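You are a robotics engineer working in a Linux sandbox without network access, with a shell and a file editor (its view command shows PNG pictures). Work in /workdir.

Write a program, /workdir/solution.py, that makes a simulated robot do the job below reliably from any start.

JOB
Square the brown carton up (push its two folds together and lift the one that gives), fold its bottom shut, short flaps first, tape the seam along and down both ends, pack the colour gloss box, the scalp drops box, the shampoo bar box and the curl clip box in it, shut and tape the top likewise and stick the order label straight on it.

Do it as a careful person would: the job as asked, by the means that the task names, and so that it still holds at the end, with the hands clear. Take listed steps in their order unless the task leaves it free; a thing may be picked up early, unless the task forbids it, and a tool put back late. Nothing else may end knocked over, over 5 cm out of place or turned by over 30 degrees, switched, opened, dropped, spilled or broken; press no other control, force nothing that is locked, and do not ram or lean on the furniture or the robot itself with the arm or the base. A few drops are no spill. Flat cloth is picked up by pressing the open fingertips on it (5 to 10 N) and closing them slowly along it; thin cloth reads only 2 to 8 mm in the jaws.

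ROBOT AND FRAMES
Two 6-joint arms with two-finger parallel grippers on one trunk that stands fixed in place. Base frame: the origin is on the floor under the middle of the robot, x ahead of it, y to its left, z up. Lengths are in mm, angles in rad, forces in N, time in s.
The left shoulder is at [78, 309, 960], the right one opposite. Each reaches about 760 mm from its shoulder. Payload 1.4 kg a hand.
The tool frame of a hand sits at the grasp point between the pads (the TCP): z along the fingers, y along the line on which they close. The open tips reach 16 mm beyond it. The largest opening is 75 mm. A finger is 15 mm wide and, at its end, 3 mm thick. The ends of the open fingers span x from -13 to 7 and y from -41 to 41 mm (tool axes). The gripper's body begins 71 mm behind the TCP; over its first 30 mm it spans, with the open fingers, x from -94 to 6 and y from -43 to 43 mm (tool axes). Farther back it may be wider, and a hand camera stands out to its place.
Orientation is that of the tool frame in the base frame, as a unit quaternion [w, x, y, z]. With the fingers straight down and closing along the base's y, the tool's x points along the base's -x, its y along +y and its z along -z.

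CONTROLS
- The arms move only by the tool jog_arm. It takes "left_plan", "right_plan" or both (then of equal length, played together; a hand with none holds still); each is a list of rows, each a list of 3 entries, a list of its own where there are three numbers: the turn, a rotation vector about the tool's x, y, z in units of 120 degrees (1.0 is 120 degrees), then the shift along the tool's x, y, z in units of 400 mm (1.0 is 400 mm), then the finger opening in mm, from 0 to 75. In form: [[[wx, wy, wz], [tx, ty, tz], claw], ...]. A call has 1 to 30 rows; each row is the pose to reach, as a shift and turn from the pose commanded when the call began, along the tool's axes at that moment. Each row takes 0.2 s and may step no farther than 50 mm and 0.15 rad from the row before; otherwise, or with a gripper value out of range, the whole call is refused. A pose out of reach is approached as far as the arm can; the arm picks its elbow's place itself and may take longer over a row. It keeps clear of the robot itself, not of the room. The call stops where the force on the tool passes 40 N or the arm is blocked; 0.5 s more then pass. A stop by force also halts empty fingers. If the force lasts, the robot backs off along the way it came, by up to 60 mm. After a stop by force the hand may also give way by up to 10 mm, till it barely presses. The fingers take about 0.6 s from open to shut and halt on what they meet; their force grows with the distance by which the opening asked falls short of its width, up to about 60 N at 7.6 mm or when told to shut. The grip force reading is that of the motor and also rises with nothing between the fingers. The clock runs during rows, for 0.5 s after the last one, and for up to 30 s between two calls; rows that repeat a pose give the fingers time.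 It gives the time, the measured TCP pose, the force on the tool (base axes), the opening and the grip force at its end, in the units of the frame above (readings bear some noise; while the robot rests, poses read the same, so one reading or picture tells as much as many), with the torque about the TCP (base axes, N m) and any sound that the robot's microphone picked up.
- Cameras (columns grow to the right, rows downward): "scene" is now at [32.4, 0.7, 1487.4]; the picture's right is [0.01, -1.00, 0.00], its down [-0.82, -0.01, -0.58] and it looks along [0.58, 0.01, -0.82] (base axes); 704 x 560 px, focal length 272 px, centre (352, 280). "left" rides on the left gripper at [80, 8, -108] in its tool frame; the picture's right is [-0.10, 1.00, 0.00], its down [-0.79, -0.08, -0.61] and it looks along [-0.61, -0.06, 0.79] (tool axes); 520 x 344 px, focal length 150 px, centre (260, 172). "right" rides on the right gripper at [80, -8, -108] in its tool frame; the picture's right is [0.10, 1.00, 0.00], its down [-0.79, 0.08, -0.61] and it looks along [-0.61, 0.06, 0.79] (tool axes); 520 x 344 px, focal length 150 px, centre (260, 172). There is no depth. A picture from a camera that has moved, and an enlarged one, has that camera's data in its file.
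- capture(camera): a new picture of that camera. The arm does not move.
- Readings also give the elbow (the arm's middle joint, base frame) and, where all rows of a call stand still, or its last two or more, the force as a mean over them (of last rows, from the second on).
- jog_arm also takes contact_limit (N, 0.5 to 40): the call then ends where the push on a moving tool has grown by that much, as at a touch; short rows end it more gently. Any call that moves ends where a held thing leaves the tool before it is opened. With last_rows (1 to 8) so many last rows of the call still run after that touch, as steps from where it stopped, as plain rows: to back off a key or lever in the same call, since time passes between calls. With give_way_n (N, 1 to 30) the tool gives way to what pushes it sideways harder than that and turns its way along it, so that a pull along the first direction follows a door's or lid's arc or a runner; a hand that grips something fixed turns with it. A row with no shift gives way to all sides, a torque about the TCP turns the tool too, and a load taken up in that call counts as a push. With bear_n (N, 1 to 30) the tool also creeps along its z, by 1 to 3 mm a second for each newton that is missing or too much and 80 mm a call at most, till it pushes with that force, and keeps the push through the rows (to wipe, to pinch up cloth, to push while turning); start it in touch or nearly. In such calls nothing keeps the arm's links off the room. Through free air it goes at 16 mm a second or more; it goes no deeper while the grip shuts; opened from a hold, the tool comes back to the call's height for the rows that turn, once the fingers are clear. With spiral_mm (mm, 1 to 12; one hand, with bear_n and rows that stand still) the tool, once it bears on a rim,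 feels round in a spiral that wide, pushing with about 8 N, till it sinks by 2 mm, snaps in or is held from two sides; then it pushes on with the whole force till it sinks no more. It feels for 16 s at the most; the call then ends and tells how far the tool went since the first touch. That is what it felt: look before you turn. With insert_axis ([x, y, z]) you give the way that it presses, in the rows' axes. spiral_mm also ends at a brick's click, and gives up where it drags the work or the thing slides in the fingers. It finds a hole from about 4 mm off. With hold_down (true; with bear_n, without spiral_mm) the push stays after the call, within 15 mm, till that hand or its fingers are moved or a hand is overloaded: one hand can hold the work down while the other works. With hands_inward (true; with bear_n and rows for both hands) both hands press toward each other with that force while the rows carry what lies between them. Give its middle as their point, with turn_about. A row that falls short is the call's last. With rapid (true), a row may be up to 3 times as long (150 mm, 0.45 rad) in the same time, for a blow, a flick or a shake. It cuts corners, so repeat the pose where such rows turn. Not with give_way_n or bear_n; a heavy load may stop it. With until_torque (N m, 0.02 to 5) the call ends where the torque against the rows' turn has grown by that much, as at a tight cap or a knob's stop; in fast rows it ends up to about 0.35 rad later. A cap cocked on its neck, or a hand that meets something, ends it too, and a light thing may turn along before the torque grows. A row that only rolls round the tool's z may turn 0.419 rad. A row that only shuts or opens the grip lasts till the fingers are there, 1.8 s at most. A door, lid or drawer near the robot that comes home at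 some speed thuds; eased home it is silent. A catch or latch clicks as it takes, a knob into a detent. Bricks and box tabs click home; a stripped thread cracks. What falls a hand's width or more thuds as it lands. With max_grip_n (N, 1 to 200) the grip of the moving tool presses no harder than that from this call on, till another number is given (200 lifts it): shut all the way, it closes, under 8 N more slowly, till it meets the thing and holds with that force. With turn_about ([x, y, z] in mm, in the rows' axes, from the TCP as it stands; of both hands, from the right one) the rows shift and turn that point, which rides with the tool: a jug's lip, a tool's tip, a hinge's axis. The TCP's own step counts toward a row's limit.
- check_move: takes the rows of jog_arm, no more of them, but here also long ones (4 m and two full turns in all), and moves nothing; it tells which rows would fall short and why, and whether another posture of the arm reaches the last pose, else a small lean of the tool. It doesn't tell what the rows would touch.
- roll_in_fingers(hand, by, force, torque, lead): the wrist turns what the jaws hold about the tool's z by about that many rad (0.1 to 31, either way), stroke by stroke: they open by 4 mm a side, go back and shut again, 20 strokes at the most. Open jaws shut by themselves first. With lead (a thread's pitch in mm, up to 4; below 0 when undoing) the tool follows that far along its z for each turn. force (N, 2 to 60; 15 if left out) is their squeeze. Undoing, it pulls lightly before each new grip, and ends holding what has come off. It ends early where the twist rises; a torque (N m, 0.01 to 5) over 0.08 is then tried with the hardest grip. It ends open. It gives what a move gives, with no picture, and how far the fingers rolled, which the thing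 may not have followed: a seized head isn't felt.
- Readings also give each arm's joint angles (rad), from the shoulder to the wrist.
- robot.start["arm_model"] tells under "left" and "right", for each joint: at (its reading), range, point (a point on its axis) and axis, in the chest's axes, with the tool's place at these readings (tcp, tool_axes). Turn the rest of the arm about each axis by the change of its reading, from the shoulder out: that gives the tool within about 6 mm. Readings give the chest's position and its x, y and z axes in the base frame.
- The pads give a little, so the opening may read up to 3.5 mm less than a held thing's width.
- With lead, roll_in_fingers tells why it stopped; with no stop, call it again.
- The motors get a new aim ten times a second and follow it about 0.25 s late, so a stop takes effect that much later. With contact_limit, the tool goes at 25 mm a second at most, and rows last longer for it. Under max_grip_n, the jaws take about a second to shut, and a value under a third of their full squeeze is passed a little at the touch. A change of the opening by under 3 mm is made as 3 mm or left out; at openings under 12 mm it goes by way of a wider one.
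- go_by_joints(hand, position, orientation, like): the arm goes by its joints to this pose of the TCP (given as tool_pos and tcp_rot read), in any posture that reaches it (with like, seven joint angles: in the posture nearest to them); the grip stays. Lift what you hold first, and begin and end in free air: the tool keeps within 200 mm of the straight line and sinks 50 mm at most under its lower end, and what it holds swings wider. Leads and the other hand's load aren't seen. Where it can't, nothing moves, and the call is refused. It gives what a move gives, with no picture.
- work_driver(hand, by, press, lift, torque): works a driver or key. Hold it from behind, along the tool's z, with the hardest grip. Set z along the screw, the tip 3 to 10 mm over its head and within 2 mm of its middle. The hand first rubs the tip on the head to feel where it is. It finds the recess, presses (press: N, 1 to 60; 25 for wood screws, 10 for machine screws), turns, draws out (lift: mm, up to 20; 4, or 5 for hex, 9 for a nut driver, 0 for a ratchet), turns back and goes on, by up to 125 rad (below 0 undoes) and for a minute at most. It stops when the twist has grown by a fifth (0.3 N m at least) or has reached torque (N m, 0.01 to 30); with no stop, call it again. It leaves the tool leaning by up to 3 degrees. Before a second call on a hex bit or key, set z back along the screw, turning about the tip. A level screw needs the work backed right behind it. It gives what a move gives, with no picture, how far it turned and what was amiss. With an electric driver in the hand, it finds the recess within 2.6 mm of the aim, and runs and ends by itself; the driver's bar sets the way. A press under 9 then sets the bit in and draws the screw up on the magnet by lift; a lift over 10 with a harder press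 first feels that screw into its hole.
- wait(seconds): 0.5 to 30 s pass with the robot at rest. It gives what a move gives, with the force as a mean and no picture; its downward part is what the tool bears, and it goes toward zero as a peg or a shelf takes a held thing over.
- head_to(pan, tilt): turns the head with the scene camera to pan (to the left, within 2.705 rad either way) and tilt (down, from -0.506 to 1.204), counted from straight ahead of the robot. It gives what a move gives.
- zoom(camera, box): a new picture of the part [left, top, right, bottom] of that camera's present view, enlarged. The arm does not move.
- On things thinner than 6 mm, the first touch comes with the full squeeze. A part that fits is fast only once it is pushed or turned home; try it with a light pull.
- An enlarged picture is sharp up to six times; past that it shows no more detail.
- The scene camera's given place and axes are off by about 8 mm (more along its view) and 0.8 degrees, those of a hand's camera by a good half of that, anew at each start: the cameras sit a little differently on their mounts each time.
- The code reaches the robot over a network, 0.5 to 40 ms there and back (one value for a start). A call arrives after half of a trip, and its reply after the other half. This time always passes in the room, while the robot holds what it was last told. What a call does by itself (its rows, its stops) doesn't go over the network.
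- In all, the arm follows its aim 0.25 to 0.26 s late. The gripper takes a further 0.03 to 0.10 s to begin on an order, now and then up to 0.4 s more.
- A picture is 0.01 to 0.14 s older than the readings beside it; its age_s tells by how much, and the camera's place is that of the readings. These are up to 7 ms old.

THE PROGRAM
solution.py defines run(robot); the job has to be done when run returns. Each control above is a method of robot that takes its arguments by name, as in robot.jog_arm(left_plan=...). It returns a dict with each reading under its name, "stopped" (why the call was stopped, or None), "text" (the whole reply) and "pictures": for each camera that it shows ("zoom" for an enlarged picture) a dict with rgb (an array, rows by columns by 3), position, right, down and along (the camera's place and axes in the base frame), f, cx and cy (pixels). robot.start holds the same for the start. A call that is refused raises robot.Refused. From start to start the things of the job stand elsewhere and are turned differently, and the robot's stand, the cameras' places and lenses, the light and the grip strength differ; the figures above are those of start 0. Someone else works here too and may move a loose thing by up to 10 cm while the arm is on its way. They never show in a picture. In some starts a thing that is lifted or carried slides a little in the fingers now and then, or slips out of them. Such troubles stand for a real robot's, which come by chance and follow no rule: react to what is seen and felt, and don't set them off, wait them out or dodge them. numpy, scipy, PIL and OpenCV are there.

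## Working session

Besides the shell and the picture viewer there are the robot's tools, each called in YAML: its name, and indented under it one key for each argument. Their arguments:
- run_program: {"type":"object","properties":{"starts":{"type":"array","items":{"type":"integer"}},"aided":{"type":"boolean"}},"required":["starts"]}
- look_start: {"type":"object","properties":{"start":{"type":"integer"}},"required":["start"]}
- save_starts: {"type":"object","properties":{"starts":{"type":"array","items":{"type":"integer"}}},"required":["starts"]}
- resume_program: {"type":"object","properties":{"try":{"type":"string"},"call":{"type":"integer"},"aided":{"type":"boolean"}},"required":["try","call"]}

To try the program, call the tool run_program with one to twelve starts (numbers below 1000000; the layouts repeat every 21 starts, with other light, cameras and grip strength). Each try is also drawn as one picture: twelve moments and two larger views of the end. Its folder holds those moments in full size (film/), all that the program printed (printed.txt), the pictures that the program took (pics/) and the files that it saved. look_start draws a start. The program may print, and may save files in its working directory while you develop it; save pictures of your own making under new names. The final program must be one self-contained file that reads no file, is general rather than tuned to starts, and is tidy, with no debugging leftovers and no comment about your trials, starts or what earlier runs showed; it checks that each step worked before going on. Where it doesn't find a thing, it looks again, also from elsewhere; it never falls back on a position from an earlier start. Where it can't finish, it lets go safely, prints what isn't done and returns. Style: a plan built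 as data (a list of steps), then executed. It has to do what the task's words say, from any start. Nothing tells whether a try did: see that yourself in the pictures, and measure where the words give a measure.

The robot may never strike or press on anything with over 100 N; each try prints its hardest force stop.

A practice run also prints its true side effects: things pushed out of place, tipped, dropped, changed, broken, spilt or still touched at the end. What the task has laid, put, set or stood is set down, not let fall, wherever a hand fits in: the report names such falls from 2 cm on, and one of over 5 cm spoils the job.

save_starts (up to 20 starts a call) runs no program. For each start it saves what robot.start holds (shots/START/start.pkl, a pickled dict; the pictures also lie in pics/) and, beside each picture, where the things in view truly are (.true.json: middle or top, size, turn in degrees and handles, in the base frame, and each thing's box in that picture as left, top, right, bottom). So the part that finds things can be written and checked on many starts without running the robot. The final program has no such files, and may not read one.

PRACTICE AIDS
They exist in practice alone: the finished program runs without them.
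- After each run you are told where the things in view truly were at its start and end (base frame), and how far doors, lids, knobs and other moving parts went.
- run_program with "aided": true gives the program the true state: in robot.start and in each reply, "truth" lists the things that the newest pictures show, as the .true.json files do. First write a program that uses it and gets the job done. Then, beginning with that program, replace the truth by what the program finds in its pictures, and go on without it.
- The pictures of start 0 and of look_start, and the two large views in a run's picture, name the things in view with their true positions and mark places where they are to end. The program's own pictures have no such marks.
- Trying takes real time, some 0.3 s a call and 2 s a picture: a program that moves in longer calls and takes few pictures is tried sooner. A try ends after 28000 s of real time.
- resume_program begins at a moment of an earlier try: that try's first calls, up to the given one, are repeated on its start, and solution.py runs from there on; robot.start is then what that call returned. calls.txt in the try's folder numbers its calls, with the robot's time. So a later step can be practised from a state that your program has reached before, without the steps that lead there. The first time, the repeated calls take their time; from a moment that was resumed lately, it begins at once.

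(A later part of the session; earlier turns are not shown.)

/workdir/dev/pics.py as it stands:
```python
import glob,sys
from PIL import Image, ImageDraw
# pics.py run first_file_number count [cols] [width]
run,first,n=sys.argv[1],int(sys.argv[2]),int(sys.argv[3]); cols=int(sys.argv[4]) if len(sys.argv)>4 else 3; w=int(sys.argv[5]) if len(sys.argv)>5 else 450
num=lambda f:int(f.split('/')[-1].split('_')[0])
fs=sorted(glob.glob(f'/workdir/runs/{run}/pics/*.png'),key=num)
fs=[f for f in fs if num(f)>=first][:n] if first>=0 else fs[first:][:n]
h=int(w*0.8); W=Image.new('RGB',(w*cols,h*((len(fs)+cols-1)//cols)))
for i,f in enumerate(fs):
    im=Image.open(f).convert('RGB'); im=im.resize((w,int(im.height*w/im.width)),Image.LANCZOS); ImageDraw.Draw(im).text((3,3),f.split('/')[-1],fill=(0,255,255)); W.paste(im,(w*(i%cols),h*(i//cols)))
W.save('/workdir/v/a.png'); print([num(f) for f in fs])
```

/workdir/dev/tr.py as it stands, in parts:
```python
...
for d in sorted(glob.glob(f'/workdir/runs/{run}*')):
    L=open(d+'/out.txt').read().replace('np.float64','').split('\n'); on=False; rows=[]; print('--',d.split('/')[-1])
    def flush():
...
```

```bash
cd /workdir; cat dev/harness.py | head -150
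```

```text
# ================================================================ development harness
import pickle, base64, time, traceback, json
from scipy import optimize
np.set_printoptions(precision=1, suppress=True, linewidth=200)


def log(*a):
    with open('out.txt', 'a') as f: print(*a, file=f)


class Proxy:
    def __init__(self, robot, n=0):
        self.r, self.n, self.start, self.Refused = robot, n, robot.start, robot.Refused
        self.truth = robot.start.get('truth'); self.read = {k: list(map(float, np.atleast_1d(v))) for k, v in robot.start.items() if k.startswith(('left_', 'right_'))}
    def __getattr__(self, name):
        f = getattr(self.r, name)
        def call(**k):
            self.n += 1
            out = f(**k)
            if 'left_tool_pos' in out: self.read = {k: list(map(float, np.atleast_1d(v))) for k, v in out.items() if k.startswith(('left_', 'right_'))}
            if name in ('capture', 'zoom'):
                self.truth = out.get('truth')
                with open('truth.jsonl', 'a') as g: g.write(json.dumps(dict(n=self.n, call=name, args=k, read=self.read, truth=self.truth)) + '\n')
            if out.get('stopped'): log('  STOP', self.n, out['stopped'])
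            for line in out.get('text', '').split('\n'):
                if name != 'check_move' and any(w in line for w in ('leant', 'would meet', 'thud', 'click', 'crack', 'sound')): log('  TEXT', self.n, line[:200])
            return out
        return call
    def __reduce__(self): return (dict, ())


_move = Body.move
def move(self, left=None, right=None, tag='', **k):
    for h, ws in (('left', left), ('right', right)):
        if ws is not None:
            last = self.arms[h].goal; m = 9
            for w in ws if isinstance(ws, list) else [ws]:
                last = w.after(last); m = min(m, self.arms[h].margin(last))
            if m < 0.04: log('  !! reach', tag, h, round(m, 2))
    ok = _move(self, left, right, **k)
    if tag:
        for h, ws in (('left', left), ('right', right)):
            a = self.arms[h]
            if ws is not None: log(f"  {tag} #{self.robot.n} t={self.last['t']} {h[0]} tip={a.tip} e={a.p - a.goal.p} re={np.degrees(rotvec(a.R @ a.goal.R.T))} w={a.width}")
    for h, ws in (('left', left), ('right', right)):
        a = self.arms[h]
        if ws is not None and not a.goal.force.any() and a.miss()[0] > (4.5 if k.get('exact') else 22):
            log(f"  ?? {tag} #{self.robot.n} {h[0]} e={a.p - a.goal.p} p={a.p} q={a.q.round(2).tolist()} dq={np.degrees(a.solve(a.goal) - a.q)} cmd={np.degrees(a.command - a.reading)} apart={apart(*[b.spheres(b.q, b.goal.grip) for b in self.arms.values()]):.0f} trunk={gaps(a.spheres(a.q, a.goal.grip), TRUNK).min():.0f}")
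    return ok
Body.move = move


_nodes = Router.nodes
def nodes(self):
    out = _nodes(self)
    if out is None: log('  no route', self.arm.hand, [(int(g.argmin()), round(float(g.min()))) for _, g in self.ends], len(self.retreats(self.start)), len(self.retreats(self.end)), self.start.round(2).tolist(), self.end.round(2).tolist())
    return out
Router.nodes = nodes


def project(pic, X):
    d = np.asarray(X, float) - pic["position"]
    z = d @ pic["along"]
    return np.stack([pic["cx"] + pic["f"] * (d @ pic["right"]) / z, pic["cy"] + pic["f"] * (d @ pic["down"]) / z], -1)


def peek(job, X, size, cam='scene'):
    """zoom picture round X"""
    robot = job.body.robot
    if cam != 'scene' or getattr(job, '_scene', None) is None:
        base = robot.capture(camera=cam)['pictures'][cam]
        base = dict(base, shape=base['rgb'].shape, rgb=None)
        if cam == 'scene': job._scene = base
    else: base = job._scene
    u, v = project(base, X); H, W = base['shape'][:2]
    w = min(W, size * base['f'] / ((np.array(X) - base['position']) @ base['along'])); h = w * H / W
    u = np.clip(u, w / 2, W - w / 2); v = np.clip(v, h / 2, H - h / 2)
    return robot.zoom(camera=cam, box=[int(u - w / 2), int(v - h / 2), int(u + w / 2), int(v + h / 2)])['pictures']['zoom']


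def true_carton(truth, prior):
    T = {t['name'].replace('brown carton', '').strip(): t for t in truth if t['name'].startswith('brown carton')}
    c = replace(prior, flaps=dict(prior.flaps))
    for w in ('right', 'left', 'back'):
        if w + ' wall' in T: c.angle = T[w + ' wall']['now'] if w != 'back' else 180 - T['back wall']['now']
    for (w, e) in c.flaps:
        k = f"{w} {'top' if e > 0 else 'bottom'} flap"
        if k in T: c.flaps[w, e] = T[k]['now']
    def at(x): return replace(c, centre=c.centre + x[:3], axes=Rotation.from_rotvec(x[3:] / 100).as_matrix() @ c.axes)
    def res(x):
        m = at(x); r = [x * 0.01]
        for w in WALLS:
            k = '' if w == 'front' else w + ' wall'
            if k in T: r.append(m.wall(w).centre - T[k]['centre'])
            for e in (-1, 1):
                k = f"{w} {'top' if e > 0 else 'bottom'} flap"
                if k in T: r.append(m.hinge(w, e)[0] - T[k]['pivot'])
        return np.concatenate(r)
    s = optimize.least_squares(res, np.zeros(6))
    return at(s.x), float(np.abs(s.fun).max()), T


def brief(c):
    return f"{c.centre} psi={c.yaw:.1f} ang={c.angle:.1f} " + ' '.join(f"{w[0]}{'bt'[e > 0]}={a:.0f}" for (w, e), a in c.flaps.items() if abs(a) > 2)


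def see(job, tag='', size=620, snap=True):
    if snap: peek(job, job.carton.centre, size)
    if not job.body.robot.truth: return
    c, err, T = true_carton(job.body.robot.truth, job.carton)
    up = c.axes[:, np.argmax(np.abs(c.axes[2]))]; up = up * np.sign(up[2])
    log(f"  TRUE {tag} #{job.body.robot.n} {c.centre} psi={c.yaw:.1f} ang={c.angle:.1f} " + ' '.join(f"{k[0]}{k.split()[1][0]}={t['now']:.0f}" for k, t in T.items() if 'flap' in k and abs(t['now']) > 2) + f" up={(up[:2]*57.3)} n={len(T)}")


_fit_carton = fit_carton
SCORES = []
def fit_carton(job, *a, **k):
    c, score = _fit_carton(job, *a, **k); SCORES.append(round(score, 2))
    return c, score


_measure = measure
def measure(job, *a, **k):
    was = job.carton; SCORES.clear()
    try: c = _measure(job, *a, **k)
    except Failed: log('  unseen', SCORES); see(job, snap=False); raise
    log(f"  seen #{job.body.robot.n} {brief(c)} s={SCORES} moved={c.centre[:2] - was.centre[:2]} {wrap(c.yaw - was.yaw):.1f}")
    see(job, snap=False)
    return c


def seat_truth(job, seat):
    t = truth_of(job, job.held.name)
    if t: log('      true', t, 'est', job.body.arms[job.held.hand].tool.bears(seat).centre, 'was', job.body.arms[job.held.hand].tool.bears(job.held.seat).centre)


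def truth_of(job, name):
    t = [t for t in job.body.robot.truth or [] if t['name'] == {GUN: 'red tape gun'}.get(name, name)]
    return t and (t[0]['centre'], t[0]['yaw'], t[0]['tilt'])


def recorded(name):
    f = globals()[name]
    def g(job, *a, **k):
        if isinstance(job.body.robot.r, object) and hasattr(job.body.robot.r, 'zoom'):
            last = job.body.last; job.body.last = {k: v for k, v in last.items() if k not in ('pictures', 'truth', 'arm_model', 'text')}
            with open('cases.txt', 'a') as out: out.write(base64.b64encode(pickle.dumps((name, job.body.robot.n, freeze((job, a, k))))).decode() + '\n')
            job.body.last = last
        return f(job, *a, **k)
```

```bash
cd /workdir; for k in 61 67 68; do grep -B7 -A6 'held thing left' runs/100_start$k/out.txt | sed 's/np.float64//g; s/  */ /g' | cut -c1-170; echo ======; done | head -90
```

```text
 seen #1009 [ 424. -146.6 789.8] psi=-79.7 ang=87.1 fb=90 ft=48 rb=90 rt=89 bb=90 bt=51 lb=90 lt=86 s=[0.53, 0.53, 0.53, 0.53, 0.53] moved=[-0.1 -0.1] -0.0
 TRUE #1009 [ 431.4 -147.2 789.9] psi=-78.6 ang=87.1 up=[0.1 0. ] n=2
 confirm [ 488.2 -622.8 28.6] 0.83
 confirm [ 493.3 -625.1 28.7 -2.9] 0.93
 down #1020 t=1961.2 r tip=[ 467.1 -666.5 751.3] e=[ 4.3 -4.4 4.2] re=[-1. -0.8 0.1] w=65.9
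 ?? down #1020 r e=[ 4.3 -4.4 4.2] p=[ 462.1 -668.9 766.3] q=[-0.94, 1.22, 0.88, 0.97, 1.22, 1.71] dq=[-0.1 -0.1 1.1 0.3 0. 0. ] cmd=[ 0.3 -2.2 -0.4 -1. 1.1 0.5] apart=66
 shut #1021 t=1963.7 r tip=[ 462.8 -661.5 750.4] e=[0.2 0.3 3.3] re=[ 0.2 0.2 -0.5] w=21.9
 STOP 1022 stopped in row 7 (right hand): the held thing left the tool; the commanded pose is now the measured one
MISHAP tape3 a hand has run into something or lost its hold # 1022
 seen #1032 [ 423.9 -146.6 789.8] psi=-79.7 ang=87.1 fb=90 ft=48 rb=90 rt=89 bb=90 bt=51 lb=90 lt=86 s=[0.53, 0.53, 0.5, 0.33] moved=[-0. 0.] 0.0
 TRUE #1032 [ 431.4 -147.1 789.9] psi=-78.6 ang=87.1 up=[0.1 0. ] n=2
 seen #1036 [ 423.9 -146.5 789.8] psi=-79.7 ang=87.0 fb=90 ft=48 rb=90 rt=89 bb=90 bt=51 lb=90 lt=86 s=[0.54, 0.53, 0.53, 0.53, 0.53] moved=[-0. 0.1] 0.0
 TRUE #1036 [ 431.4 -147.1 789.9] psi=-78.6 ang=87.0 up=[0.1 0. ] n=2
 confirm [ 488.7 -617.6 27.6] 0.83
======
 seen #732 [ 384.7 -103.2 789.8] psi=-73.6 ang=89.1 fb=90 rb=90 bb=90 lb=90 s=[0.57, 0.57] moved=[4.7 0.3] 1.4
 TRUE #732 [ 391.8 -105.5 790. ] psi=-72.9 ang=89.8 rb=90 lb=90 up=[-0. -0.] n=11
 confirm [376.5 140.7 -1. ] 1.1
carry colour gloss box left [ 0. -26.2 14.3] [0.0, -0.71, -0.71] [376.5 140.7 -1. ] -> [ 421.5 -136.1 16.4]
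 confirm [374.6 138.5 -1.2 0.7] 1.55
 down #747 t=1504.4 l tip=[373.9 100.7 762.4] e=[ 0.2 -0.2 0.6] re=[-0.2 -0. -0. ] w=59.5
 shut #748 t=1507.0 l tip=[373.5 102.1 760. ] e=[-0.3 1. -1.7] re=[ 0.2 -0.2 0. ] w=35.5
 STOP 749 stopped in row 6 (left hand): the held thing left the tool; the commanded pose is now the measured one
MISHAP colour a hand has run into something or lost its hold # 749
 seen #760 [ 384.7 -103.2 789.8] psi=-73.6 ang=89.1 fb=90 rb=90 bb=90 lb=90 s=[0.56, 0.56] moved=[0. 0.] 0.0
 TRUE #760 [ 391.5 -104.7 790.2] psi=-72.9 ang=89.1 up=[ 0.1 -0.2] n=3
 confirm [378.6 143.5 -1.8] 0.7
 confirm [377.6 117.6 -2.1] 1.09
carry colour gloss box left [ 0. -26.2 14.3] [0.0, -0.71, -0.71] [377.6 117.6 -2.1] -> [ 421.5 -136.1 16.4]
--
 seen #835 [ 384.7 -103.2 789.8] psi=-73.6 ang=89.1 fb=90 rb=90 bb=90 lb=90 s=[0.53, 0.53] moved=[0. 0.] 0.0
 TRUE #835 [ 392.3 -105.7 790.4] psi=-73.1 ang=89.1 up=[-0.1 -0.3] n=3
 confirm [485.7 303.9 90.7] 0.98
carry shampoo bar box left [ 0. -2. 13.6] [0.0, -0.53, -0.85] [485.7 303.9 90.7] -> [ 427.5 -153.1 16.4]
 confirm [485.5 303.7 90.9 -2.3] 1.14
 down #846 t=1659.9 l tip=[498. 305. 754.3] e=[1.9 1. 1.5] re=[ 0.1 -0.4 0.2] w=74.4
 shut #847 t=1662.5 l tip=[493.6 304.6 751.3] e=[-2.3 0.7 -1.3] re=[-0.2 0.5 0.1] w=49.2
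 STOP 848 stopped in row 7 (left hand): the held thing left the tool; the commanded pose is now the measured one
MISHAP shampoo a hand has run into something or lost its hold # 848
 seen #867 [ 384.7 -103.2 789.8] psi=-73.6 ang=89.1 fb=90 rb=90 bb=90 lb=90 s=[0.53, 0.53] moved=[0. 0.] 0.0
 TRUE #867 [ 392.3 -105.7 790.4] psi=-73.1 ang=89.1 up=[-0.1 -0.3] n=3
 confirm [489.7 304.7 96.2] 0.99
carry shampoo bar box left [ 0. -9.7 11.3] [0.0, -0.71, -0.71] [489.7 304.7 96.2] -> [ 427.5 -153.1 16.4]
 confirm [491.4 302.3 96.2 -1.3] 1.09
======
 confirm [581.1 151.1 73.4] 1.01
carry curl clip box left [ 0. -21.1 8.8] [0.0, 0.71, -0.71] [538.6 -46.4 -74.9] -> [ 606.3 268.4 -113.3]
 confirm [540.3 -46.7 -73.9 -2.9] 0.97
 ?? #167 l e=[-3.8 4. -1.9] p=[516.3 -48.6 782.5] q=[0.8, 1.13, 0.99, 0.6, 2.24, 0.94] dq=[ 0. 0.3 -0.6 -1. 0.1 -0.6] cmd=[-0.4 2.1 0.3 1.2 1.1 0.5] apart=342 trunk=95
 down #170 t=305.9 l tip=[534.9 -51.8 749.8] e=[ 3.8 -2.4 2.6] re=[-0.6 -0.9 0.1] w=69.2
 ?? down #170 l e=[ 3.8 -2.4 2.6] p=[523.9 -54.9 761. ] q=[0.8, 1.19, 0.99, 0.51, 2.25, 0.92] dq=[ 0. -0.1 0.4 0.7 -0.2 0. ] cmd=[-0.4 2.5 0.4 2.7 -1.4 -0.7] apart=348 tr
 shut #171 t=308.5 l tip=[528. -46.5 747.8] e=[-2.7 2.8 0.8] re=[ 0.6 1.1 -0.1] w=44.4
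 STOP 172 stopped in row 6 (left hand): the held thing left the tool; the commanded pose is now the measured one
MISHAP room a hand has run into something or lost its hold # 172
spots [ 431.3 -140. ] [411.3 -76.6] lane 88.43828627684042
 confirm [404.9 139.4 24.7] 0.26
 confirm [395.4 86.9 24. ] 1.24
 confirm [580.4 151.3 73.4] 1.04
 confirm [428.7 271. 84.4] 1.0
--
 TRUE #1184 [ 439.8 -142.6 789.9] psi=-79.4 ang=87.5 up=[0.1 0. ] n=2
 seen #1188 [ 434.3 -140.4 789.8] psi=-80.9 ang=87.5 fb=90 ft=54 rb=90 rt=89 bb=90 bt=53 lb=90 lt=86 s=[0.67, 0.67, 0.67, 0.66, 0.67] moved=[0. 0.] 0.0
 TRUE #1188 [ 439.8 -142.6 789.9] psi=-79.4 ang=87.5 up=[0.1 0. ] n=2
 confirm [ 483.4 -579.7 27.9] 0.87
 confirm [ 489. -586.2 29.1 -1.1] 0.91
 down #1200 t=2278.9 r tip=[ 458.9 -624.2 751. ] e=[ 0.2 -1.1 2. ] re=[-0. -0.3 0.1] w=65.6
 shut #1201 t=2281.5 r tip=[ 459.2 -622. 750. ] e=[0.5 1.1 1.1] re=[ 0.2 0. -0. ] w=21.8
 STOP 1202 stopped in row 7 (right hand): the held thing left the tool; the commanded pose is now the measured one
MISHAP tape3 a hand has run into something or lost its hold # 1202
 seen #1212 [ 434.3 -140.4 789.8] psi=-80.9 ang=87.5 fb=90 ft=54 rb=90 rt=89 bb=90 bt=53 lb=90 lt=86 s=[0.67, 0.67, 0.66, 0.45] moved=[0. 0.] 0.0
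 TRUE #1212 [ 439.8 -142.6 789.9] psi=-79.4 ang=87.5 up=[0.1 0. ] n=2
 seen #1216 [ 434.3 -140.4 789.8] psi=-80.9 ang=87.5 fb=90 ft=54 rb=90 rt=89 bb=90 bt=53 lb=90 lt=86 s=[0.67, 0.67, 0.67, 0.66, 0.67] moved=[0. 0.] 0.0
 TRUE #1216 [ 439.8 -142.6 789.9] psi=-79.4 ang=87.5 up=[0.1 0. ] n=2
 confirm [ 500.7 -589.8 29.6] 0.44
======
```

```bash
cd /workdir; cat src/74_tape.py; for k in 57 64 66 67; do grep -B5 -A1 'passed its limit at 40' runs/100_start$k/out.txt | sed 's/np.float64//g; s/  */ /g' | cut -c1-150; echo ======; done
```

```text
# ---------------------------------------------------------------- taping

HALF = LENGTH / 2 + BOARD
WORKING_HOLD = on_handle(20, -1)


def gun_eases(job, gun):
    yield from hold_eases(job, GUN, gun, "right", WORKING_HOLD, 1)


def turn_gun_handy(job):
    """Lay the gun so that the right hand can take it the way that it works with it."""
    home, others = job.things[GUN], job.solids(GUN, "table", "carton")
    work = np.array([(*job.work_spot, TABLE + 30, 0)])
    goals = []
    for dx, dy, yaw in grid((-210, 31, 30), (-120, 91, 30), (20, 71, 10)):
        gun = KINDS[GUN].at(home.centre[0] + dx, home.centre[1] + dy, yaw)
        parts = [gun.bears(part) for part in KINDS[GUN].bulk]
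        if job.on_table(parts) > 0 and gaps(work, parts).min() > 215 and clearance(parts, others) > 25 and (ease := least(gun_eases(job, gun))) > 0.3:
            goals.append((norm((dx, dy)) / 600 + abs(yaw - home.yaw) / 300 + 1 - ease, gun))
    carry(job, GUN, *feasible(best_carry(job, GUN, home, goals, ["right"]), "turn the tape gun"))


def take_gun(job):
    gun = find(job, GUN)
    job.gun_home = job.gun_home or gun
    if least(gun_eases(job, gun)) < 0.3:
        turn_gun_handy(job)
        find(job, GUN)
    take(job, GUN, "right", WORKING_HOLD)


def return_gun(job):
    for _ in range(3):
        gun = find(job, GUN)
        if norm(gun.centre - job.gun_home.centre) < 15 and abs(wrap(gun.yaw - job.gun_home.yaw)) < 8:
            return
        carry(job, GUN, *feasible(best_carry(job, GUN, gun, [(0, job.gun_home)], ["right"]), "put the tape gun back"))
    raise Failed("the tape gun does not get back to its place")


def rolling(job, along, above, pitch, ahead=0.0, down=0.0):
    """The gun with its roller so far along the seam and above it, its handle so steeply ahead, and pushing so hard ahead and down."""
    d = seam_way(job.carton)
    u, w = -cos(pitch) * d - sin(pitch) * EZ, cos(pitch) * EZ - sin(pitch) * d
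    axes, roller, force = np.column_stack([u, w, np.cross(u, w)]), on_seam(job.carton, along, above), ahead * d - down * EZ
    way = job.held.at(Solid(roller - axes @ ROLLER, axes, ZERO), force)
    return replace(way, torque=np.cross(roller - way.p, force) / 1000)


def roll_on(job, points, **pace):
    job.body.move(right=[rolling(job, *point) for point in points], hold=1, **pace, tag='roll')
    check_held(job)
    if (job.body.right.goal.p - job.body.right.p) @ seam_way(job.carton) > 24:
        raise Failed("the tape gun is caught")


def roll_up(job):
    """Up the right end, and lightly over its edge, where the roller would else catch on the flaps' ends or leap ahead."""
    roll_on(job, [(-HALF - 12, -58, 125, 6)] * 2, step=4)
    roll_on(job, [(-HALF - 12, -13, 125, 6, -1)], step=3)
    roll_on(job, [(-HALF - 12, 24, 115), (-HALF + 19, 22, 100)], step=5, turn=4, exact=2)
    roll_on(job, [(-HALF + 19, 12, 100, 1, 6)] * 2, step=3)


def shows_tape(picture, points, across):
    """Whether at each of these points the picture is much less blue than the bare board to the sides of it."""
    def blueness(*offsets):
        patches = [np.array(points) + offset * across for offset in offsets]
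        return np.median(sample(picture.tones, picture.pixels(np.array(patches))) @ vec(0, 0, -1), axis=0)

    log('   tape', (blueness(-60, -50, 50, 60) - blueness(-12, -8, 8, 12)).round(2).tolist())
    return (blueness(-60, -50, 50, 60) - blueness(-12, -8, 8, 12) > 0.15).all()


def check_tape(job, end):
    """See that tape lies on the right half of the seam, and well down the right end."""
    job.carton = job.carton.folded(WALLS, end, 90)
    job.park()
    carton = measure(job, job.carton.folded(LONG, end, 52), shear=1)
    d = seam_way(carton)
    across = np.cross(d, EZ)
    if not shows_tape(job.eyes.look("scene", carton.centre, 400), [on_seam(carton, along) for along in range(-105, 16, 10)], across):
        raise Failed("the tape does not lie along the seam")
    picture = view(job, "right", on_seam(carton, -HALF, -30), d - 0.4 * EZ, 230, 220)
    if not shows_tape(picture, [on_seam(carton, -HALF, -below) for below in (14, 22, 30, 38, 46)], across):
        raise Failed("the tape does not reach down the end")


def stroke(job, end):
    """Tape one end wall from below, over its edge and on along the seam, while the left hand holds the carton and its flaps."""
    body, carton = job.body, measure(job, *(job.carton.folded(LONG, end, angle) for angle in (52, 90)), shear=1)
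    if min(carton.flaps[name, end] for name in LONG) < 90:
        fold_long(job, end)
    wall = max((name for name in SHORT if (name, end) not in job.taped), key=lambda name: carton.wall(name).axes[:, 1] @ heading(WORK_YAW))
    bring(job, job.work_spot, WORK_YAW + 180 * (wall == "left"), 30)
    take_gun(job)
    hold_shut(job, end, rolling(job, -32, 12, 80))
    job.travel(right=rolling(job, -HALF - 45, -58, 125))
    reseat(job)
    body.move(right=rolling(job, -HALF - 22, -58, 125), step=10, exact=2, tag='near')
    roll_up(job)
    roll_on(job, [(-74, 12, 100, 1.5, 6), (-32, 12, 80, 1.5, 6)], step=6, turn=3)
    body.move(left=[body.left.goal.moved(ZERO, ZERO), body.left.goal.moved(45 * unit(EZ - body.left.goal.R[:, 2]), ZERO)], step=15)
    job.park("left")
    roll_on(job, [(40, 12, 70, 1.5, 6)], step=8)
    body.move(right=[rolling(job, 40, 12, 70), rolling(job, 40, 55, 70)], step=8)
    job.stroked = wall
    put_back(job)


def tape(job, end):
    if not job.stroked:
        stroke(job, end)
    wall, job.stroked = job.stroked, None
    check_tape(job, end)
    job.taped.add((wall, end))


 true ([471.0, -562.0, 825.0], 30.0, 0) est [ 472.1 -564.4 827.4] was [ 472.6 -563.9 826. ]
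 lower #526 t=1006.0 r tip=[ 447.3 -603.1 813.2] e=[ 1.8 -2.7 5.2] re=[-0.1 -0.5 0. ] w=21.8
 ?? lower #526 r e=[ 1.8 -2.7 5.2] p=[ 442.3 -605.8 828.1] q=[-0.88, 0.87, 1.34, 0.86, 1.21, 1.75] dq=[ 0.1 -0. 1.1 -0.8 0.3 0.1] cmd=[-0.1 -0.1 -1.4 
 lower #529 t=1010.2 r tip=[ 444.9 -598.9 756.6] e=[-0.4 1.5 -2.3] re=[ 0.2 0.2 -0.2] w=21.8
 set #530 t=1011.5 r tip=[ 443.4 -599.7 752.9] e=[-1.8 0.7 0. ] re=[ 0.2 0.6 -0.2] w=21.8
 STOP 531 stopped in row 2 (right hand): the force on the tool passed its limit at 40 N (the readings are from after the stop); the commanded pose is 
MISHAP tape1 a hand has run into something or lost its hold # 531
======
 shut #379 t=805.9 r tip=[ 457.4 -429.3 747.3] e=[-0.7 0.2 -0.7] re=[0.1 0.1 0.1] w=21.8
 lift #380 t=807.8 r tip=[ 459.9 -431.6 804.8] e=[ 1.7 -1.9 1.7] re=[-0.5 -0.5 0.1] w=21.8
 lower #385 t=814.0 r tip=[ 468. -504.5 804.4] e=[ 1.2 -0.1 0.1] re=[ 0.3 -0. -0. ] w=21.8
 lower #388 t=818.2 r tip=[ 466.3 -505. 754.6] e=[-0.6 -0.5 -0.6] re=[-0.1 0. 0.1] w=21.8
 set #389 t=819.5 r tip=[ 462.7 -502.3 747.3] e=[-4. 2. -1.9] re=[ 0.7 0.6 -0.1] w=21.8
 STOP 390 stopped in row 2 (right hand): the force on the tool passed its limit at 40 N (the readings are from after the stop); the commanded pose is 
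MISHAP tape1 a hand has run into something or lost its hold # 390
======
 label [ 474.5 -127.3 840. ] -75.4 [ 477. -124.3 -74.5] ([483.0, -127.0, 841.0], -164.0, 0) ([519.0, -109.0, 790.0], -75.0, 90)
aim 0.55 [('l', 0.75, [0.39, -0.44, -0.81], [0.84, 0.53, 0.12]), ('r', 0.55, [-0.0, 0.0, -1.0], [-0.5, 0.87, -0.0])]
aim 0.65 [('r', 1.0, [0.0, 0.0, -1.0], [0.5, -0.87, 0.0]), ('l', 0.65, [0.0, -0.0, -1.0], [-0.5, -0.87, -0.0])]
aim 0.65 [('r', 1.0, [0.0, 0.0, -1.0], [0.5, -0.87, 0.0]), ('l', 0.65, [0.0, -0.0, -1.0], [-0.5, -0.87, -0.0])]
 near #1545 t=2914.4 r tip=[ 466.1 -179.2 847.8] e=[ 1. 0.7 -0.6] re=[ 0.1 -0.2 -0.1] w=0.0
 STOP 1549 stopped in row 24 (right hand): the force on the tool passed its limit at 40 N (the readings are from after the stop); the commanded pose i
MISHAP press a hand has run into something or lost its hold # 1549
--
 lower #1633 t=3102.5 r tip=[ 532.1 -587.8 807.2] e=[ 2.7 -2.3 4. ] re=[-0.4 -0.6 -0. ] w=21.8
 ?? lower #1633 r e=[ 2.7 -2.3 4. ] p=[ 524.4 -590.4 821. ] q=[-0.62, 1.02, 1.0, 0.79, 1.15, -0.89] dq=[ 0. 0. 0.8 -0.1 0. -0. ] cmd=[-0.1 -3.6 -0.2 -
 lower #1636 t=3106.8 r tip=[ 526.1 -583.8 749.6] e=[-3.1 1.6 -4.4] re=[ 0.5 0.5 -0. ] w=21.8
 ?? lower #1636 r e=[-3.1 1.6 -4.4] p=[ 518.6 -586.5 763.5] q=[-0.62, 1.1, 1.08, 0.65, 1.15, -0.89] dq=[ 0.1 -0.3 -0.4 -0. 0.1 0. ] cmd=[ 0.2 -4.1 -2.
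 set #1637 t=3108.3 r tip=[ 526.8 -585.3 747. ] e=[-2.4 0.2 -1. ] re=[ 0. 0.5 -0.4] w=21.8
 STOP 1638 stopped in row 2 (right hand): the force on the tool passed its limit at 40 N (the readings are from after the stop); the commanded pose is
MISHAP gunback a hand has run into something or lost its hold # 1638
======
 reseat [-0.1 0.1 -1.7] [ 0. -0.4 0.1] 0.79
 true ([496.0, -577.0, 829.0], 39.0, 2) est [ 487.9 -575.9 829.2] was [ 488.3 -575.4 828. ]
 lower #615 t=1272.2 r tip=[ 461.6 -613. 800.8] e=[-0.2 1.2 -0.1] re=[ 0.3 0.1 -0.2] w=21.8
 lower #616 t=1274.3 r tip=[ 461. -615.1 751.6] e=[-0.7 -0.8 -0.2] re=[-0.1 0.1 -0.2] w=21.8
 set #617 t=1275.6 r tip=[ 460. -614.6 746.5] e=[-1.7 -0.4 0.6] re=[ 0.2 0.1 -0.3] w=21.8
 STOP 618 stopped in row 2 (right hand): the force on the tool passed its limit at 40 N (the readings are from after the stop); the commanded pose is 
MISHAP tape2 a hand has run into something or lost its hold # 618
======
```

```bash
cd /workdir; sed -n 2,50p runs/100_start58/out.txt | sed 's/np.float64//g; s/  */ /g' | cut -c1-150; cat src/45_fit.py | sed -n 1,253p
```

```text
met [ 772 285 240 270 1331 1479 1252 1607 268 928 1344 1103 654 1087 715 1632 1142 1249 1356 1472 998 630 1022]
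rises [-5. -3.8]
 confirm [ 621.6 -250.8 1.9] 0.53
 confirm [ 803.6 -315.7 0.2] 0.8
 confirm [ 803.7 -315.6 -0. ] 0.8
 confirm [675.8 37.2 84.8] 0.65
 confirm [658.4 39.5 175. ] 0.96
 confirm [ 518.4 -579.7 8.7] 0.82
 confirm [422.7 153. 78.8] 0.88
 confirm [383.2 68.7 62.5] 0.98
 confirm [ 599. -571.5 47.3] 0.64
 confirm [ 541. -602. 71.4] 0.5
 confirm [346.9 -21.1 81.8] 0.86
 confirm [391.7 153.1 78.9] 0.53
 confirm [391.5 153.1 78.8] 0.53
 confirm [349.6 -23.2 80.4] 0.61
 confirm [ 391.9 153.2 -100.7] 0.53
 confirm [ 829.9 -841.4 57.1] 0.36
 confirm [ 784. -843.3 -35.6] 0.34
 confirm [ 391.9 153.2 -100.7] 0.53
 confirm [ 661.6 -859.5 -43.1] 0.37
 confirm [432.5 155.5 79.8] 0.53
 confirm [ 615.9 -870. 87.8] 0.49
 confirm [ 844.9 -838.5 -90.2] 0.35
 confirm [466.5 146.9 -33.3] 0.43
 confirm [432.5 155.6 79.7] 0.53
MISHAP survey the curl clip box is not to be seen # 99
met [ 873 231 179 418 1573 1663 1077 1698 398 1056 1205 1095 610 1064 1149 1927 1107 1353 1612 1584 1523 1234 1273]
rises [1.3 2.2]
 confirm [ 623.3 -238.6 5. ] 0.49
 confirm [ 803.5 -316.4 0.4] 0.73
 confirm [ 803.5 -316.2 0.4] 0.73
 confirm [ 803.5 -316.1 0.4] 0.73
 confirm [ 803.5 -316.3 0.4] 0.73
 confirm [ 803.5 -316.2 0.4] 0.73
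 confirm [ 803.5 -316.6 0.4] 0.73
 confirm [ 803.5 -316.2 0.4] 0.73
 confirm [ 803.5 -316.4 0.3] 0.73
 confirm [ 803.5 -316.4 0.4] 0.73
 confirm [ 803.4 -316.2 0.4] 0.73
 confirm [ 803.5 -316.4 0.3] 0.73
 confirm [ 803.5 -316.1 0.4] 0.73
 confirm [ 803.5 -316.4 0.4] 0.73
 confirm [ 803.5 -316.4 0.4] 0.73
 confirm [ 803.5 -316.3 0.4] 0.73
MISHAP survey the leaflet is not to be seen # 208
met [ 809 231 221 414 1655 1598 1290 1690 360 969 854 1304 591 929 943 1671 732 1342 1564 1414 1109 1156 1286]
rises [-3. -2.3]
 confirm [ 629.5 -260.9 1. ] 0.52


# ---------------------------------------------------------------- finding things in pictures

def ramp(value, low, high):
    return np.clip((value - low) / (high - low), 0, 1).astype(np.float32)


def hued(hue, spread, vivid):
    """Tells for each pixel, from 0 to 1, how well it has this hue and at least this saturation."""
    def tint(picture):
        h, s, v = picture.hsv
        return ramp(np.abs(wrap(h - hue)), spread + 4, spread - 4) * ramp(s, 0.6 * vivid, vivid) * ramp(v, 0.1, 0.2)
    return tint


def cardboard(picture):
    """Board is yellower and lighter than the other browns in view."""
    h, s, v = picture.hsv
    brown = hued(31, 19, 0.25)(picture) * ramp(s, 0.75, 0.65)
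    shade = h + 12 * np.log(v + 0.02)
    middle = np.percentile(shade[brown > 0.5], (20, 97)).mean() if (brown > 0.5).any() else 0
    return brown * ramp(shade, middle - 5, middle + 5)


def white(picture):
    h, s, v = picture.hsv
    return ramp(s, 0.25, 0.15) * ramp(v, 0.45, 0.6)


def round_about(place, reach):
    return np.column_stack([place[:2] - reach, place[:2] + reach])


def spots(picture, tint, parts, area, yaws):
    """Places on the table (x, y, yaw), the best first, where these parts, given about the origin,
    would cover what has this tint and leave bare what is round them."""
    height = np.mean([part.centre[2] for part in parts])
    eye = picture.p - vec(*np.mean(area, 1), 0)
    radius = max(np.linalg.norm(part.corners() - height * EZ, axis=1).max() for part in parts) * 1.4
    cell = max(3.0, radius / 60)
    half = int(radius / cell) + 6
    grid = np.stack(np.meshgrid(*(np.arange(low - half * cell, high + half * cell, cell) for low, high in area), [height], indexing="ij"), -1)[:, :, 0]
    pixels = picture.pixels(grid)
    plan = sample(tint(picture) * ~picture.hidden, pixels) * ((pixels >= 0) & (pixels < picture.size)).all(-1) * (picture.depth(grid) > 1)
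    rays = 3 * np.stack(np.meshgrid(*[cell * np.arange(-half, half + 1)] * 2, [height], indexing="ij"), -1).reshape(-1, 3) - 2 * eye
    matches = []
    for yaw in yaws:
        inside = np.any([part.hides(eye @ rot(EZ, yaw), rays @ rot(EZ, yaw)) for part in parts], 0).reshape(2 * half + 1, -1)
        ring = ndimage.binary_dilation(inside, iterations=5) & ~inside
        matches.append(cv2.filter2D(plan, -1, inside / inside.sum() - ring / ring.sum())[half:-half, half:-half])
    match, turn, grid = np.max(matches, 0), np.argmax(matches, 0), grid[half:-half, half:-half, :2]
    enough, places = max(0.6 * match.max(), 0.12), []
    while match.max() >= enough and len(places) < 6:
        best = np.unravel_index(match.argmax(), match.shape)
        places.append(vec(*grid[best], yaws[turn[best]]))
        match[np.linalg.norm(grid - grid[best], axis=-1) < 80] = 0
    return places


def edge_marks(picture, solids, others, spacing):
    """Pieces of the solids' edges that are open to the camera: each one's solid, its middle in that solid's axes and in space, and its run."""
    marks = []
    for k, solid in enumerate(solids):
        for a, b in solid.edges(picture.p):
            count = int(norm(b - a) / spacing + 0.7)
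            middles = [a + (i + 0.5) / count * (b - a) for i in range(count)]
            marks += [(k, *middle, *solid.at(*middle), *(solid.axes @ (b - a) / count)) for middle in middles]
    marks = np.array(marks).reshape(-1, 10)
    marks = marks[(picture.depth(marks[:, 4:7]) > 40) & ~np.any([solid.hides(picture.p, marks[:, 4:7]) for solid in solids + others], 0)]
    return marks[:, 0].astype(int), *np.split(marks[:, 1:], 3, axis=1)


def edge_like(contrast):
    return contrast**2 / (contrast**2 + 0.08**2)


def edge_maps(picture):
    """For twelve directions, by how much more each pixel looks like an edge that runs so than like one across it."""
    (by_row, by_column), blur = np.gradient(picture.tones, axis=(0, 1)), max(picture.f / 140, 2)
    maps = np.array([edge_like(2 * np.linalg.norm(by_row * cos(a) - by_column * sin(a), axis=2)) for a in range(0, 180, 15)], np.float32)
    maps = np.array([cv2.GaussianBlur(cv2.dilate(plane, np.ones((int(blur) | 1,) * 2)), (0, 0), blur / 2) for plane in maps - np.roll(maps, 6, axis=0)])
    return np.pad(((maps - 0.12) * ~picture.hidden)[:, 1:-1, 1:-1], ((0, 0), (1, 1), (1, 1)))


def sweep(picture, maps, solids, others, middle, reach, twists):
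    """The shift (x, y) of up to reach and the twist about middle with which the solids' edges best lie on the picture's."""
    _, _, points, runs = edge_marks(picture, solids, others, 16)
    shifts, found = np.array(grid((-reach, reach + 1, 6), (-reach, reach + 1, 6), (0, 1))), []
    stride = 1 + len(points) * len(shifts) // 2_000_000
    for twist in twists:
        at, run = middle + (points[::stride] - middle) @ rot(EZ, twist).T, runs[::stride] @ rot(EZ, twist).T
        ways = np.arctan2(*(picture.pixels(at + run) - picture.pixels(at)).T[::-1]) * 12 / np.pi
        *across, depth = np.float32((at - picture.p) @ picture.R).T[:, :, None] + np.float32(shifts @ picture.R).T[:, None]
        column, row = (np.clip(c + 0.5 + picture.f * v / np.maximum(depth, 1), 0, size - 1).astype(int)
                       for v, c, size in zip(across, picture.c.tolist(), picture.size.tolist()))
        scores = maps[ways.round().astype(int)[:, None] % 12, row, column].sum(0)
        found.append((scores.max(), vec(*shifts[scores.argmax(), :2], twist)))
    return max(found, key=lambda pair: pair[0])[1]


class Tracing:
    """The edges of some solids that a picture should show, and how much like an edge it looks across each, within so many mm."""

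    def __init__(self, picture, solids, others, tint, reach):
        self.picture = picture
        scale = picture.f / max(picture.depth(np.mean([solid.centre for solid in solids], 0)), 80)
        owner, local, points, runs = edge_marks(picture, solids, others, max(4.0, 6 / scale))
        at, run = picture.pixels(points), picture.pixels(points + runs / 2) - picture.pixels(points - runs / 2)
        length = np.linalg.norm(run, axis=1)
        column, row = np.clip(at, 0, picture.size - 1).astype(int).T
        shown = (length > 1.5) & ((at > 3) & (at < picture.size - 4)).all(1) & ~picture.hidden[row, column]
        self.owner, self.local, self.at, self.run = owner[shown], local[shown], at[shown], run[shown]
        self.normal = (run[shown] / length[shown, None]) @ [(0, 1), (-1, 0)]
        self.span = int(reach * scale) + 3
        self.profiles = self.across(solids, tint, max(0.6, scale * reach / 12)) if shown.any() else np.zeros((0, 2 * self.span + 1))

    def points(self, solids):
        centres, axes = (np.array([getattr(solid, k) for solid in solids])[self.owner] for k in ("centre", "axes"))
        return centres + np.einsum("nij,nj->ni", axes, self.local)

    def across(self, solids, tint, blur):
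        picture = self.picture
        lines = self.at[:, None] + np.arange(-self.span - 1, self.span + 2)[:, None] * self.normal[:, None]

        def read(image):
            return np.mean([sample(image, lines + f * self.run[:, None]) for f in (-0.6, -0.3, 0, 0.3, 0.6)], 0)

        tones = read(picture.tones)
        contrast = np.linalg.norm(tones[:, 2:] - tones[:, :-2], axis=2)
        profiles = edge_like(contrast) * (0.6 + 0.4 * contrast / ndimage.maximum_filter1d(contrast + 1e-6, 7, axis=1))
        if tint is not None:
            beside = [picture.beyond(self.at + side * 2 * self.normal) for side in (1, -1)]
            inward = np.subtract(*(np.any([solid.hides(picture.p, rays) for solid in solids], 0).astype(float) for rays in beside))
            step = ndimage.gaussian_filter1d(read(tint(picture))[:, 1:-1], 1.5 * blur + 0.5, axis=1, order=1) * 2.5 * (1.5 * blur + 0.5)
            profiles = profiles + inward[:, None] * step
        return ndimage.gaussian_filter1d(profiles, blur, axis=1)

    def offsets(self, solids):
        """How far, in pixels, the edges of these solids lie from the marked ones."""
        return ((self.picture.pixels(self.points(solids)) - self.at) * self.normal).sum(1)

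    def scores(self, offsets):
        place = np.clip(offsets + self.span, 0, 2 * self.span - 1e-6)
        low, rows = place.astype(int), np.arange(len(self.owner))
        return self.profiles[rows, low] * (1 - place + low) + self.profiles[rows, low + 1] * (place - low)


def fit(shape, guess, doubt, pictures, others=(), tint=None, reaches=(30, 10, 4)):
    """The values, within some of their doubt of the guess, for which the edges of shape's solids lie on edges in the pictures.

    It also gives how well they then do, about 0.2 where there is nothing and over 0.5 where the thing is.
    """
    rng, x, doubt = np.random.default_rng(0), np.zeros(len(guess)), vec(*doubt)
    for reach in reaches:
        tracings = [Tracing(picture, shape(guess + x * doubt), list(others), tint, reach) for picture in pictures]
        nudged = [shape(guess + (x + 0.01 * step) * doubt) for step in np.eye(len(x))]
        slopes = [np.array([tracing.offsets(solids) / 0.01 for solids in nudged]) for tracing in tracings]
        spread = np.minimum(1.5, 0.6 / (np.hstack([np.abs(slope) / tracing.span for slope, tracing in zip(slopes, tracings)]).max(1, initial=1e-6)))
        best = np.zeros(len(x))
        for size in np.geomspace(1, 0.04, 22):
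            trials = best + size * spread * rng.normal(size=(160, len(x))) * (rng.random((160, len(x))) < rng.random((160, 1))**2 + 1 / len(x))
            trials[0] = best
            score = sum(tracing.scores(trials @ slope).sum(1) for slope, tracing in zip(slopes, tracings))
            best = trials[np.argmax(score - 0.5 * ((x + trials)**2).sum(1))]
        x = x + best
    scores = np.concatenate([tracing.scores(best @ slope) for slope, tracing in zip(slopes, tracings)])
    return guess + x * doubt, float(scores.sum() / (len(scores) + 10))


def block(centre, size, kind=Solid, axes=np.eye(3)):
    return kind(vec(*centre), axes, vec(*size))


@dataclass
class Kind:
    """What a thing looks like, and how well its edges must fit for it to count as seen.

    Its parts are given in its own axes: those that show, those that have its tint, and those that take room.
    """
    size: tuple
    tint: callable = None
    sure: float = 0.8
    foot: float = TABLE
    yaws: range = range(-90, 90, 5)
    shown: list = None
    tinted: list = None
    bulk: list = None

    def __post_init__(self):
        self.shown = self.shown or [block(ZERO, self.size)]
        self.tinted, self.bulk = self.tinted or self.shown, self.bulk or self.shown

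    def at(self, x, y, yaw, rise=0.0):
        return standing(x, y, self.foot + rise, yaw, self.size)

    def parts(self, place):
        return [self.at(*place).bears(part) for part in self.shown]

    def guesses(self, area, picture):
        """Places in the area where it may be; each is tried again by itself, as the camera sees it from there."""
        parts = [self.at(0, 0, 0).bears(part) for part in self.tinted]
        return [again for place in spots(picture, self.tint, parts, area, self.yaws)
                for again in spots(picture, self.tint, parts, round_about(place, 30), self.yaws)[:1]]

    def confirm(self, place, pictures, others):
        """Its place (x, y, yaw, and if given its rise) near this one, as the pictures show it; None if it is not there."""
        place, score = fit(self.parts, place, (6, 6, 3, 4)[:len(place)], pictures, others, self.tint, (14, 7, 3))
        log('   confirm', place, round(score, 2))
        return place if score > self.sure else None

    def leads(self, area, pictures, others):
        """Batches of places where it may be, the likeliest first: by its tint, by its edges alone, and by its tint in the other pictures."""
        first, middle = pictures[0], vec(*np.mean(area, 1), 0)
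        guesses = self.guesses(area, first)
        yield guesses
        yield [place + vec(0, 0, turn * self.yaws.step) for place in guesses[:2] for turn in (-12, -6, 6, 12, 18)]
        yield [middle + sweep(first, edge_maps(first), self.parts(middle), others, middle, int(np.ptp(area, axis=1).mean() / 2), self.yaws)]
        yield from (self.guesses(area, picture) for picture in pictures[1::2])

    def seek(self, area, pictures, others):
        """Its place in this area; None if it is not there."""
        reach = np.clip(max(self.size) / 6, 20, 60)
        for starts in self.leads(area, pictures, others):
            rough = [fit(self.parts, place, (reach / 2, reach / 2, 2 * self.yaws.step), pictures[:1] + pictures[1::3], others, self.tint, (reach, reach / 3, 6))
                     for place in starts]
            found = self.confirm(max(rough, key=lambda pair: pair[1])[0], pictures, others) if rough else None
            if found is not None:
                return found
        return None


FLAT = Carton(ZERO, np.column_stack([EY, EZ, EX]), 2.0)
FLAT_KIND = Kind((LENGTH, WIDTH, 0), cardboard, 0.5, 0.0, range(45, 136, 5), FLAT.placed(0, 0, 0).solids())
GUN_RED = [block((-90, -17.5, -1), (128, 25, 22)), block(ROLL + 24 * EZ, (75, 75, 1), Drum)]
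EASEL = block((-29, 0, 0), (2, 420, 297), axes=rot(EY, 27))
KINDS = {
    **{name: Kind(size, hued(*tint)) for (name, size), tint in zip(BOXES.items(), ((264, 18, 0.3), (145, 28, 0.14), (56, 11, 0.35), (322, 27, 0.17)))},
    GUN: Kind((307, 125, 58), hued(0, 12, 0.45), 0.68, yaws=range(-180, 180, 5), tinted=GUN_RED,
              shown=GUN_RED + [block(ROLL, (107, 107, 48), Drum), block(ROLLER, (24, 24, 54), Drum), block(ROLL + 26 * EZ, (28, 28, 5), Drum)],
              bulk=[block((-90, -17.5, -4), (128, 25, 40)), block(ROLL, (100, 100, 58)), block((110, -35, 0), (87, 55, 58))]),
    LABEL: Kind((114, 76, 0.8), white, 0.9, TABLE + 74.6),
    "label feeder": Kind((118, 120, 75)),
    "leaflet": Kind((193, 420, 265), white, 0.8, yaws=range(-30, 31, 3), shown=[EASEL], tinted=[block((-45, 0, -125), (110, 430, 2))],
                    bulk=[replace(EASEL, size=vec(8, 420, 297)), block((67, 0, 0), (60, 420, 265))]),
    "table": Kind((700, 1200, 25), hued(27, 13, 0.38), 0.45, TABLE - 25, range(-2, 3))}


def kind_for(name, thing):
    """A box looks as its present size has it, whichever face it lies on."""
    return Kind(tuple(thing.size), KINDS[name].tint) if name in BOXES else KINDS[name]
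```

View /workdir/runs/100_start58/film/00_0s.png

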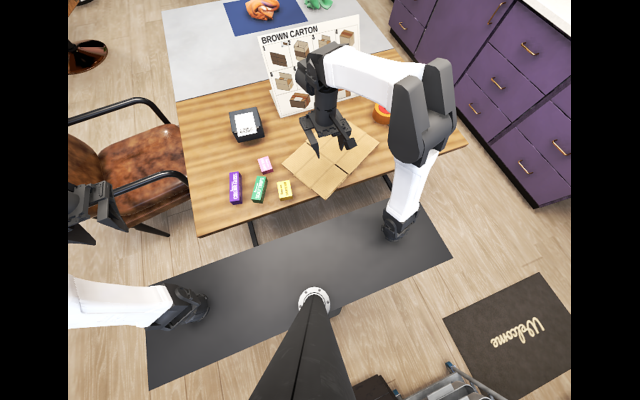

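```bash
cd /workdir; python3 dev/pics.py 100_start58 0 4 2 640; ls shots | tr '\n' ' '; ls shots/0 shots/0/pics; cat shots/0/pics/*scene*.true.json | head -c 900; sed -n 1,110p src/40_eyes.py
```

```text
[0, 0, 0, 6]
0 1 10 11 12 13 14 15 16 17 18 19 2 3 4 5 6 7 8 9 shots/0:
pics
start.pkl

shots/0/pics:
000_left.json
000_left.png
000_left.true.json
000_right.json
000_right.png
000_right.true.json
000_scene.json
000_scene.png
000_scene.true.json
{"time_s": 0.0, "things": [{"name": "brown carton", "centre": [491.0, -202.0, 742.0], "size": [220.0, 96.0, 4.0], "yaw": -85.0, "tilt": 0, "foot_top_z": [740.0, 743.0]}, {"name": "colour gloss box", "centre": [469.0, 212.0, 758.0], "size": [36.0, 125.0, 36.0], "yaw": -174.0, "tilt": 0, "foot_top_z": [740.0, 776.0], "box": [271, 290, 315, 310]}, {"name": "brown carton inside", "top": [450.0, -205.0, 818.0], "size": [208.0, 138.0], "yaw": -85.0}, {"name": "scalp drops box", "centre": [612.0, 56.0, 758.0], "size": [36.0, 100.0, 36.0], "yaw": 120.0, "tilt": 0, "foot_top_z": [740.0, 776.0], "box": [333, 249, 357, 279]}, {"name": "shampoo bar box", "centre": [480.0, 15.0, 755.0], "size": [50.0, 70.0, 30.0], "yaw": 3.0, "tilt": 0, "foot_top_z": [740.0, 770.0], "box": [345, 288, 369, 307]}, {"name": "curl clip box", "centre": [655.0, -87.0, 752.0], "size": [45.0, 65.0, 25.0], "yaw": 7.0, "tilt":# ---------------------------------------------------------------- the cameras

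@dataclass
class Picture:
    """A picture with its camera's place, its axes (right, down, along) as columns, and the pixels that the arms may hide."""
    camera: str
    rgb: np.ndarray
    p: np.ndarray
    R: np.ndarray
    f: float
    c: np.ndarray
    hidden: np.ndarray = None

    @classmethod
    def given(cls, camera, shot):
        return cls(camera, np.asarray(shot["rgb"], np.uint8), vec(*shot["position"]),
                   frame(shot["along"], x=vec(*shot["right"])), shot["f"], vec(shot["cx"], shot["cy"]) - 0.5)

    @property
    def size(self):
        return np.array(self.rgb.shape[1::-1])

    @cached_property
    def hsv(self):
        return cv2.cvtColor(cv2.GaussianBlur(self.rgb / np.float32(255), (0, 0), 1), cv2.COLOR_RGB2HSV).transpose(2, 0, 1)

    @cached_property
    def tones(self):
        """Brightness and, magnified, two colour differences, all as ratios."""
        logs = np.log(cv2.GaussianBlur(self.rgb.astype(np.float32), (0, 0), 0.7) + 25)
        return logs @ np.float32([(0.33, 2, 0.5), (0.33, -2, 0.5), (0.33, 0, -1)])

    def depth(self, points):
        return (points - self.p) @ self.R[:, 2]

    def pixels(self, points):
        d = (points - self.p) @ self.R
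        return self.c + self.f * d[..., :2] / np.maximum(d[..., 2:], 1)

    def beyond(self, pixels):
        """Points far out on the rays through these pixels."""
        return self.p + 3000 * ((pixels - self.c) / self.f @ self.R[:, :2].T + self.R[:, 2])

    def covered(self, spheres):
        """The pixels in which any of the spheres shows."""
        mask = np.zeros(self.rgb.shape[:2], np.uint8)
        ring = np.array([heading(a) for a in range(0, 360, 30)])
        for *centre, radius in spheres:
            if self.depth(vec(*centre)) > radius + 2:
                rim = centre + radius * ring @ frame(centre - self.p, y=self.R[:, 1]).T
                cv2.fillConvexPoly(mask, np.clip(self.pixels(rim), -9999, 9999).astype(np.int32), 1)
        return mask > 0


class Eyes:
    """Takes pictures and tells where they were truly taken from."""

    def __init__(self, body):
        self.body = body
        self.whole = {camera: Picture.given(camera, shot) for camera, shot in body.robot.start["pictures"].items()}
        self.mounts = {"scene": (ZERO, np.eye(3))}
        for hand, arm in body.arms.items():
            p, R = chain(hand, arm.reading)[:2]
            self.mounts[hand] = (self.whole[hand].p - p) @ R, R.T @ self.whole[hand].R

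    def placed(self, picture):
        bearer = self.body.arms.get(picture.camera, self.whole["scene"])
        offset, axes = self.mounts[picture.camera]
        return replace(picture, p=bearer.p + bearer.R @ offset, R=bearer.R @ axes)

    def correct(self, mounts, joints):
        self.mounts = mounts
        for hand, arm in self.body.arms.items():
            arm.zero, arm.shift = joints[hand]
            arm.read(self.body.last)
            arm.goal = replace(arm.goal, p=arm.p, R=arm.R)

    def turn_head(self, pan, tilt):
        self.body.take(self.body.robot.head_to(pan=pan, tilt=tilt))
        self.whole["scene"] = Picture.given("scene", self.body.robot.capture(camera="scene")["pictures"]["scene"])

    def look(self, camera, target=None, span=None):
        """A new picture: the whole view, or one so many mm wide round the target."""
        if camera in SIDE:
            self.body.wait(0.5)
        if target is None:
            shot = self.body.robot.capture(camera=camera)["pictures"][camera]
        else:
            whole = self.placed(self.whole[camera])
            half = whole.size / 2 * np.clip(span * whole.f / max(whole.depth(target), 1) / whole.size[0], 1 / 6, 1)
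            middle = np.clip(whole.pixels(target), half, whole.size - half)
            box = np.r_[middle - half, middle + half].round().astype(int).tolist()
            shot = self.body.robot.zoom(camera=camera, box=box)["pictures"]["zoom"]
        picture = self.placed(Picture.given(camera, shot))
        return replace(picture, hidden=picture.covered(self.body.spheres()))


def sample(image, pixels):
    return cv2.remap(image, pixels.astype(np.float32), None, cv2.INTER_LINEAR, borderMode=cv2.BORDER_REPLICATE)


def landmarks(picture):
    """Marks that can be told again from elsewhere: their rays in the camera's axes, and what they look like.

    They are sought in a stereographic copy, where a wide lens does not stretch them.
    """
    scale = 2 * picture.f * (1.0 if picture.camera == "scene" else 2.2)
    rim = (np.array(list(product((0, 0.5, 1), repeat=2))) * picture.size - picture.c) / picture.f
    rim = scale * rim / (1 + np.sqrt(1 + (rim**2).sum(1, keepdims=True)))
```

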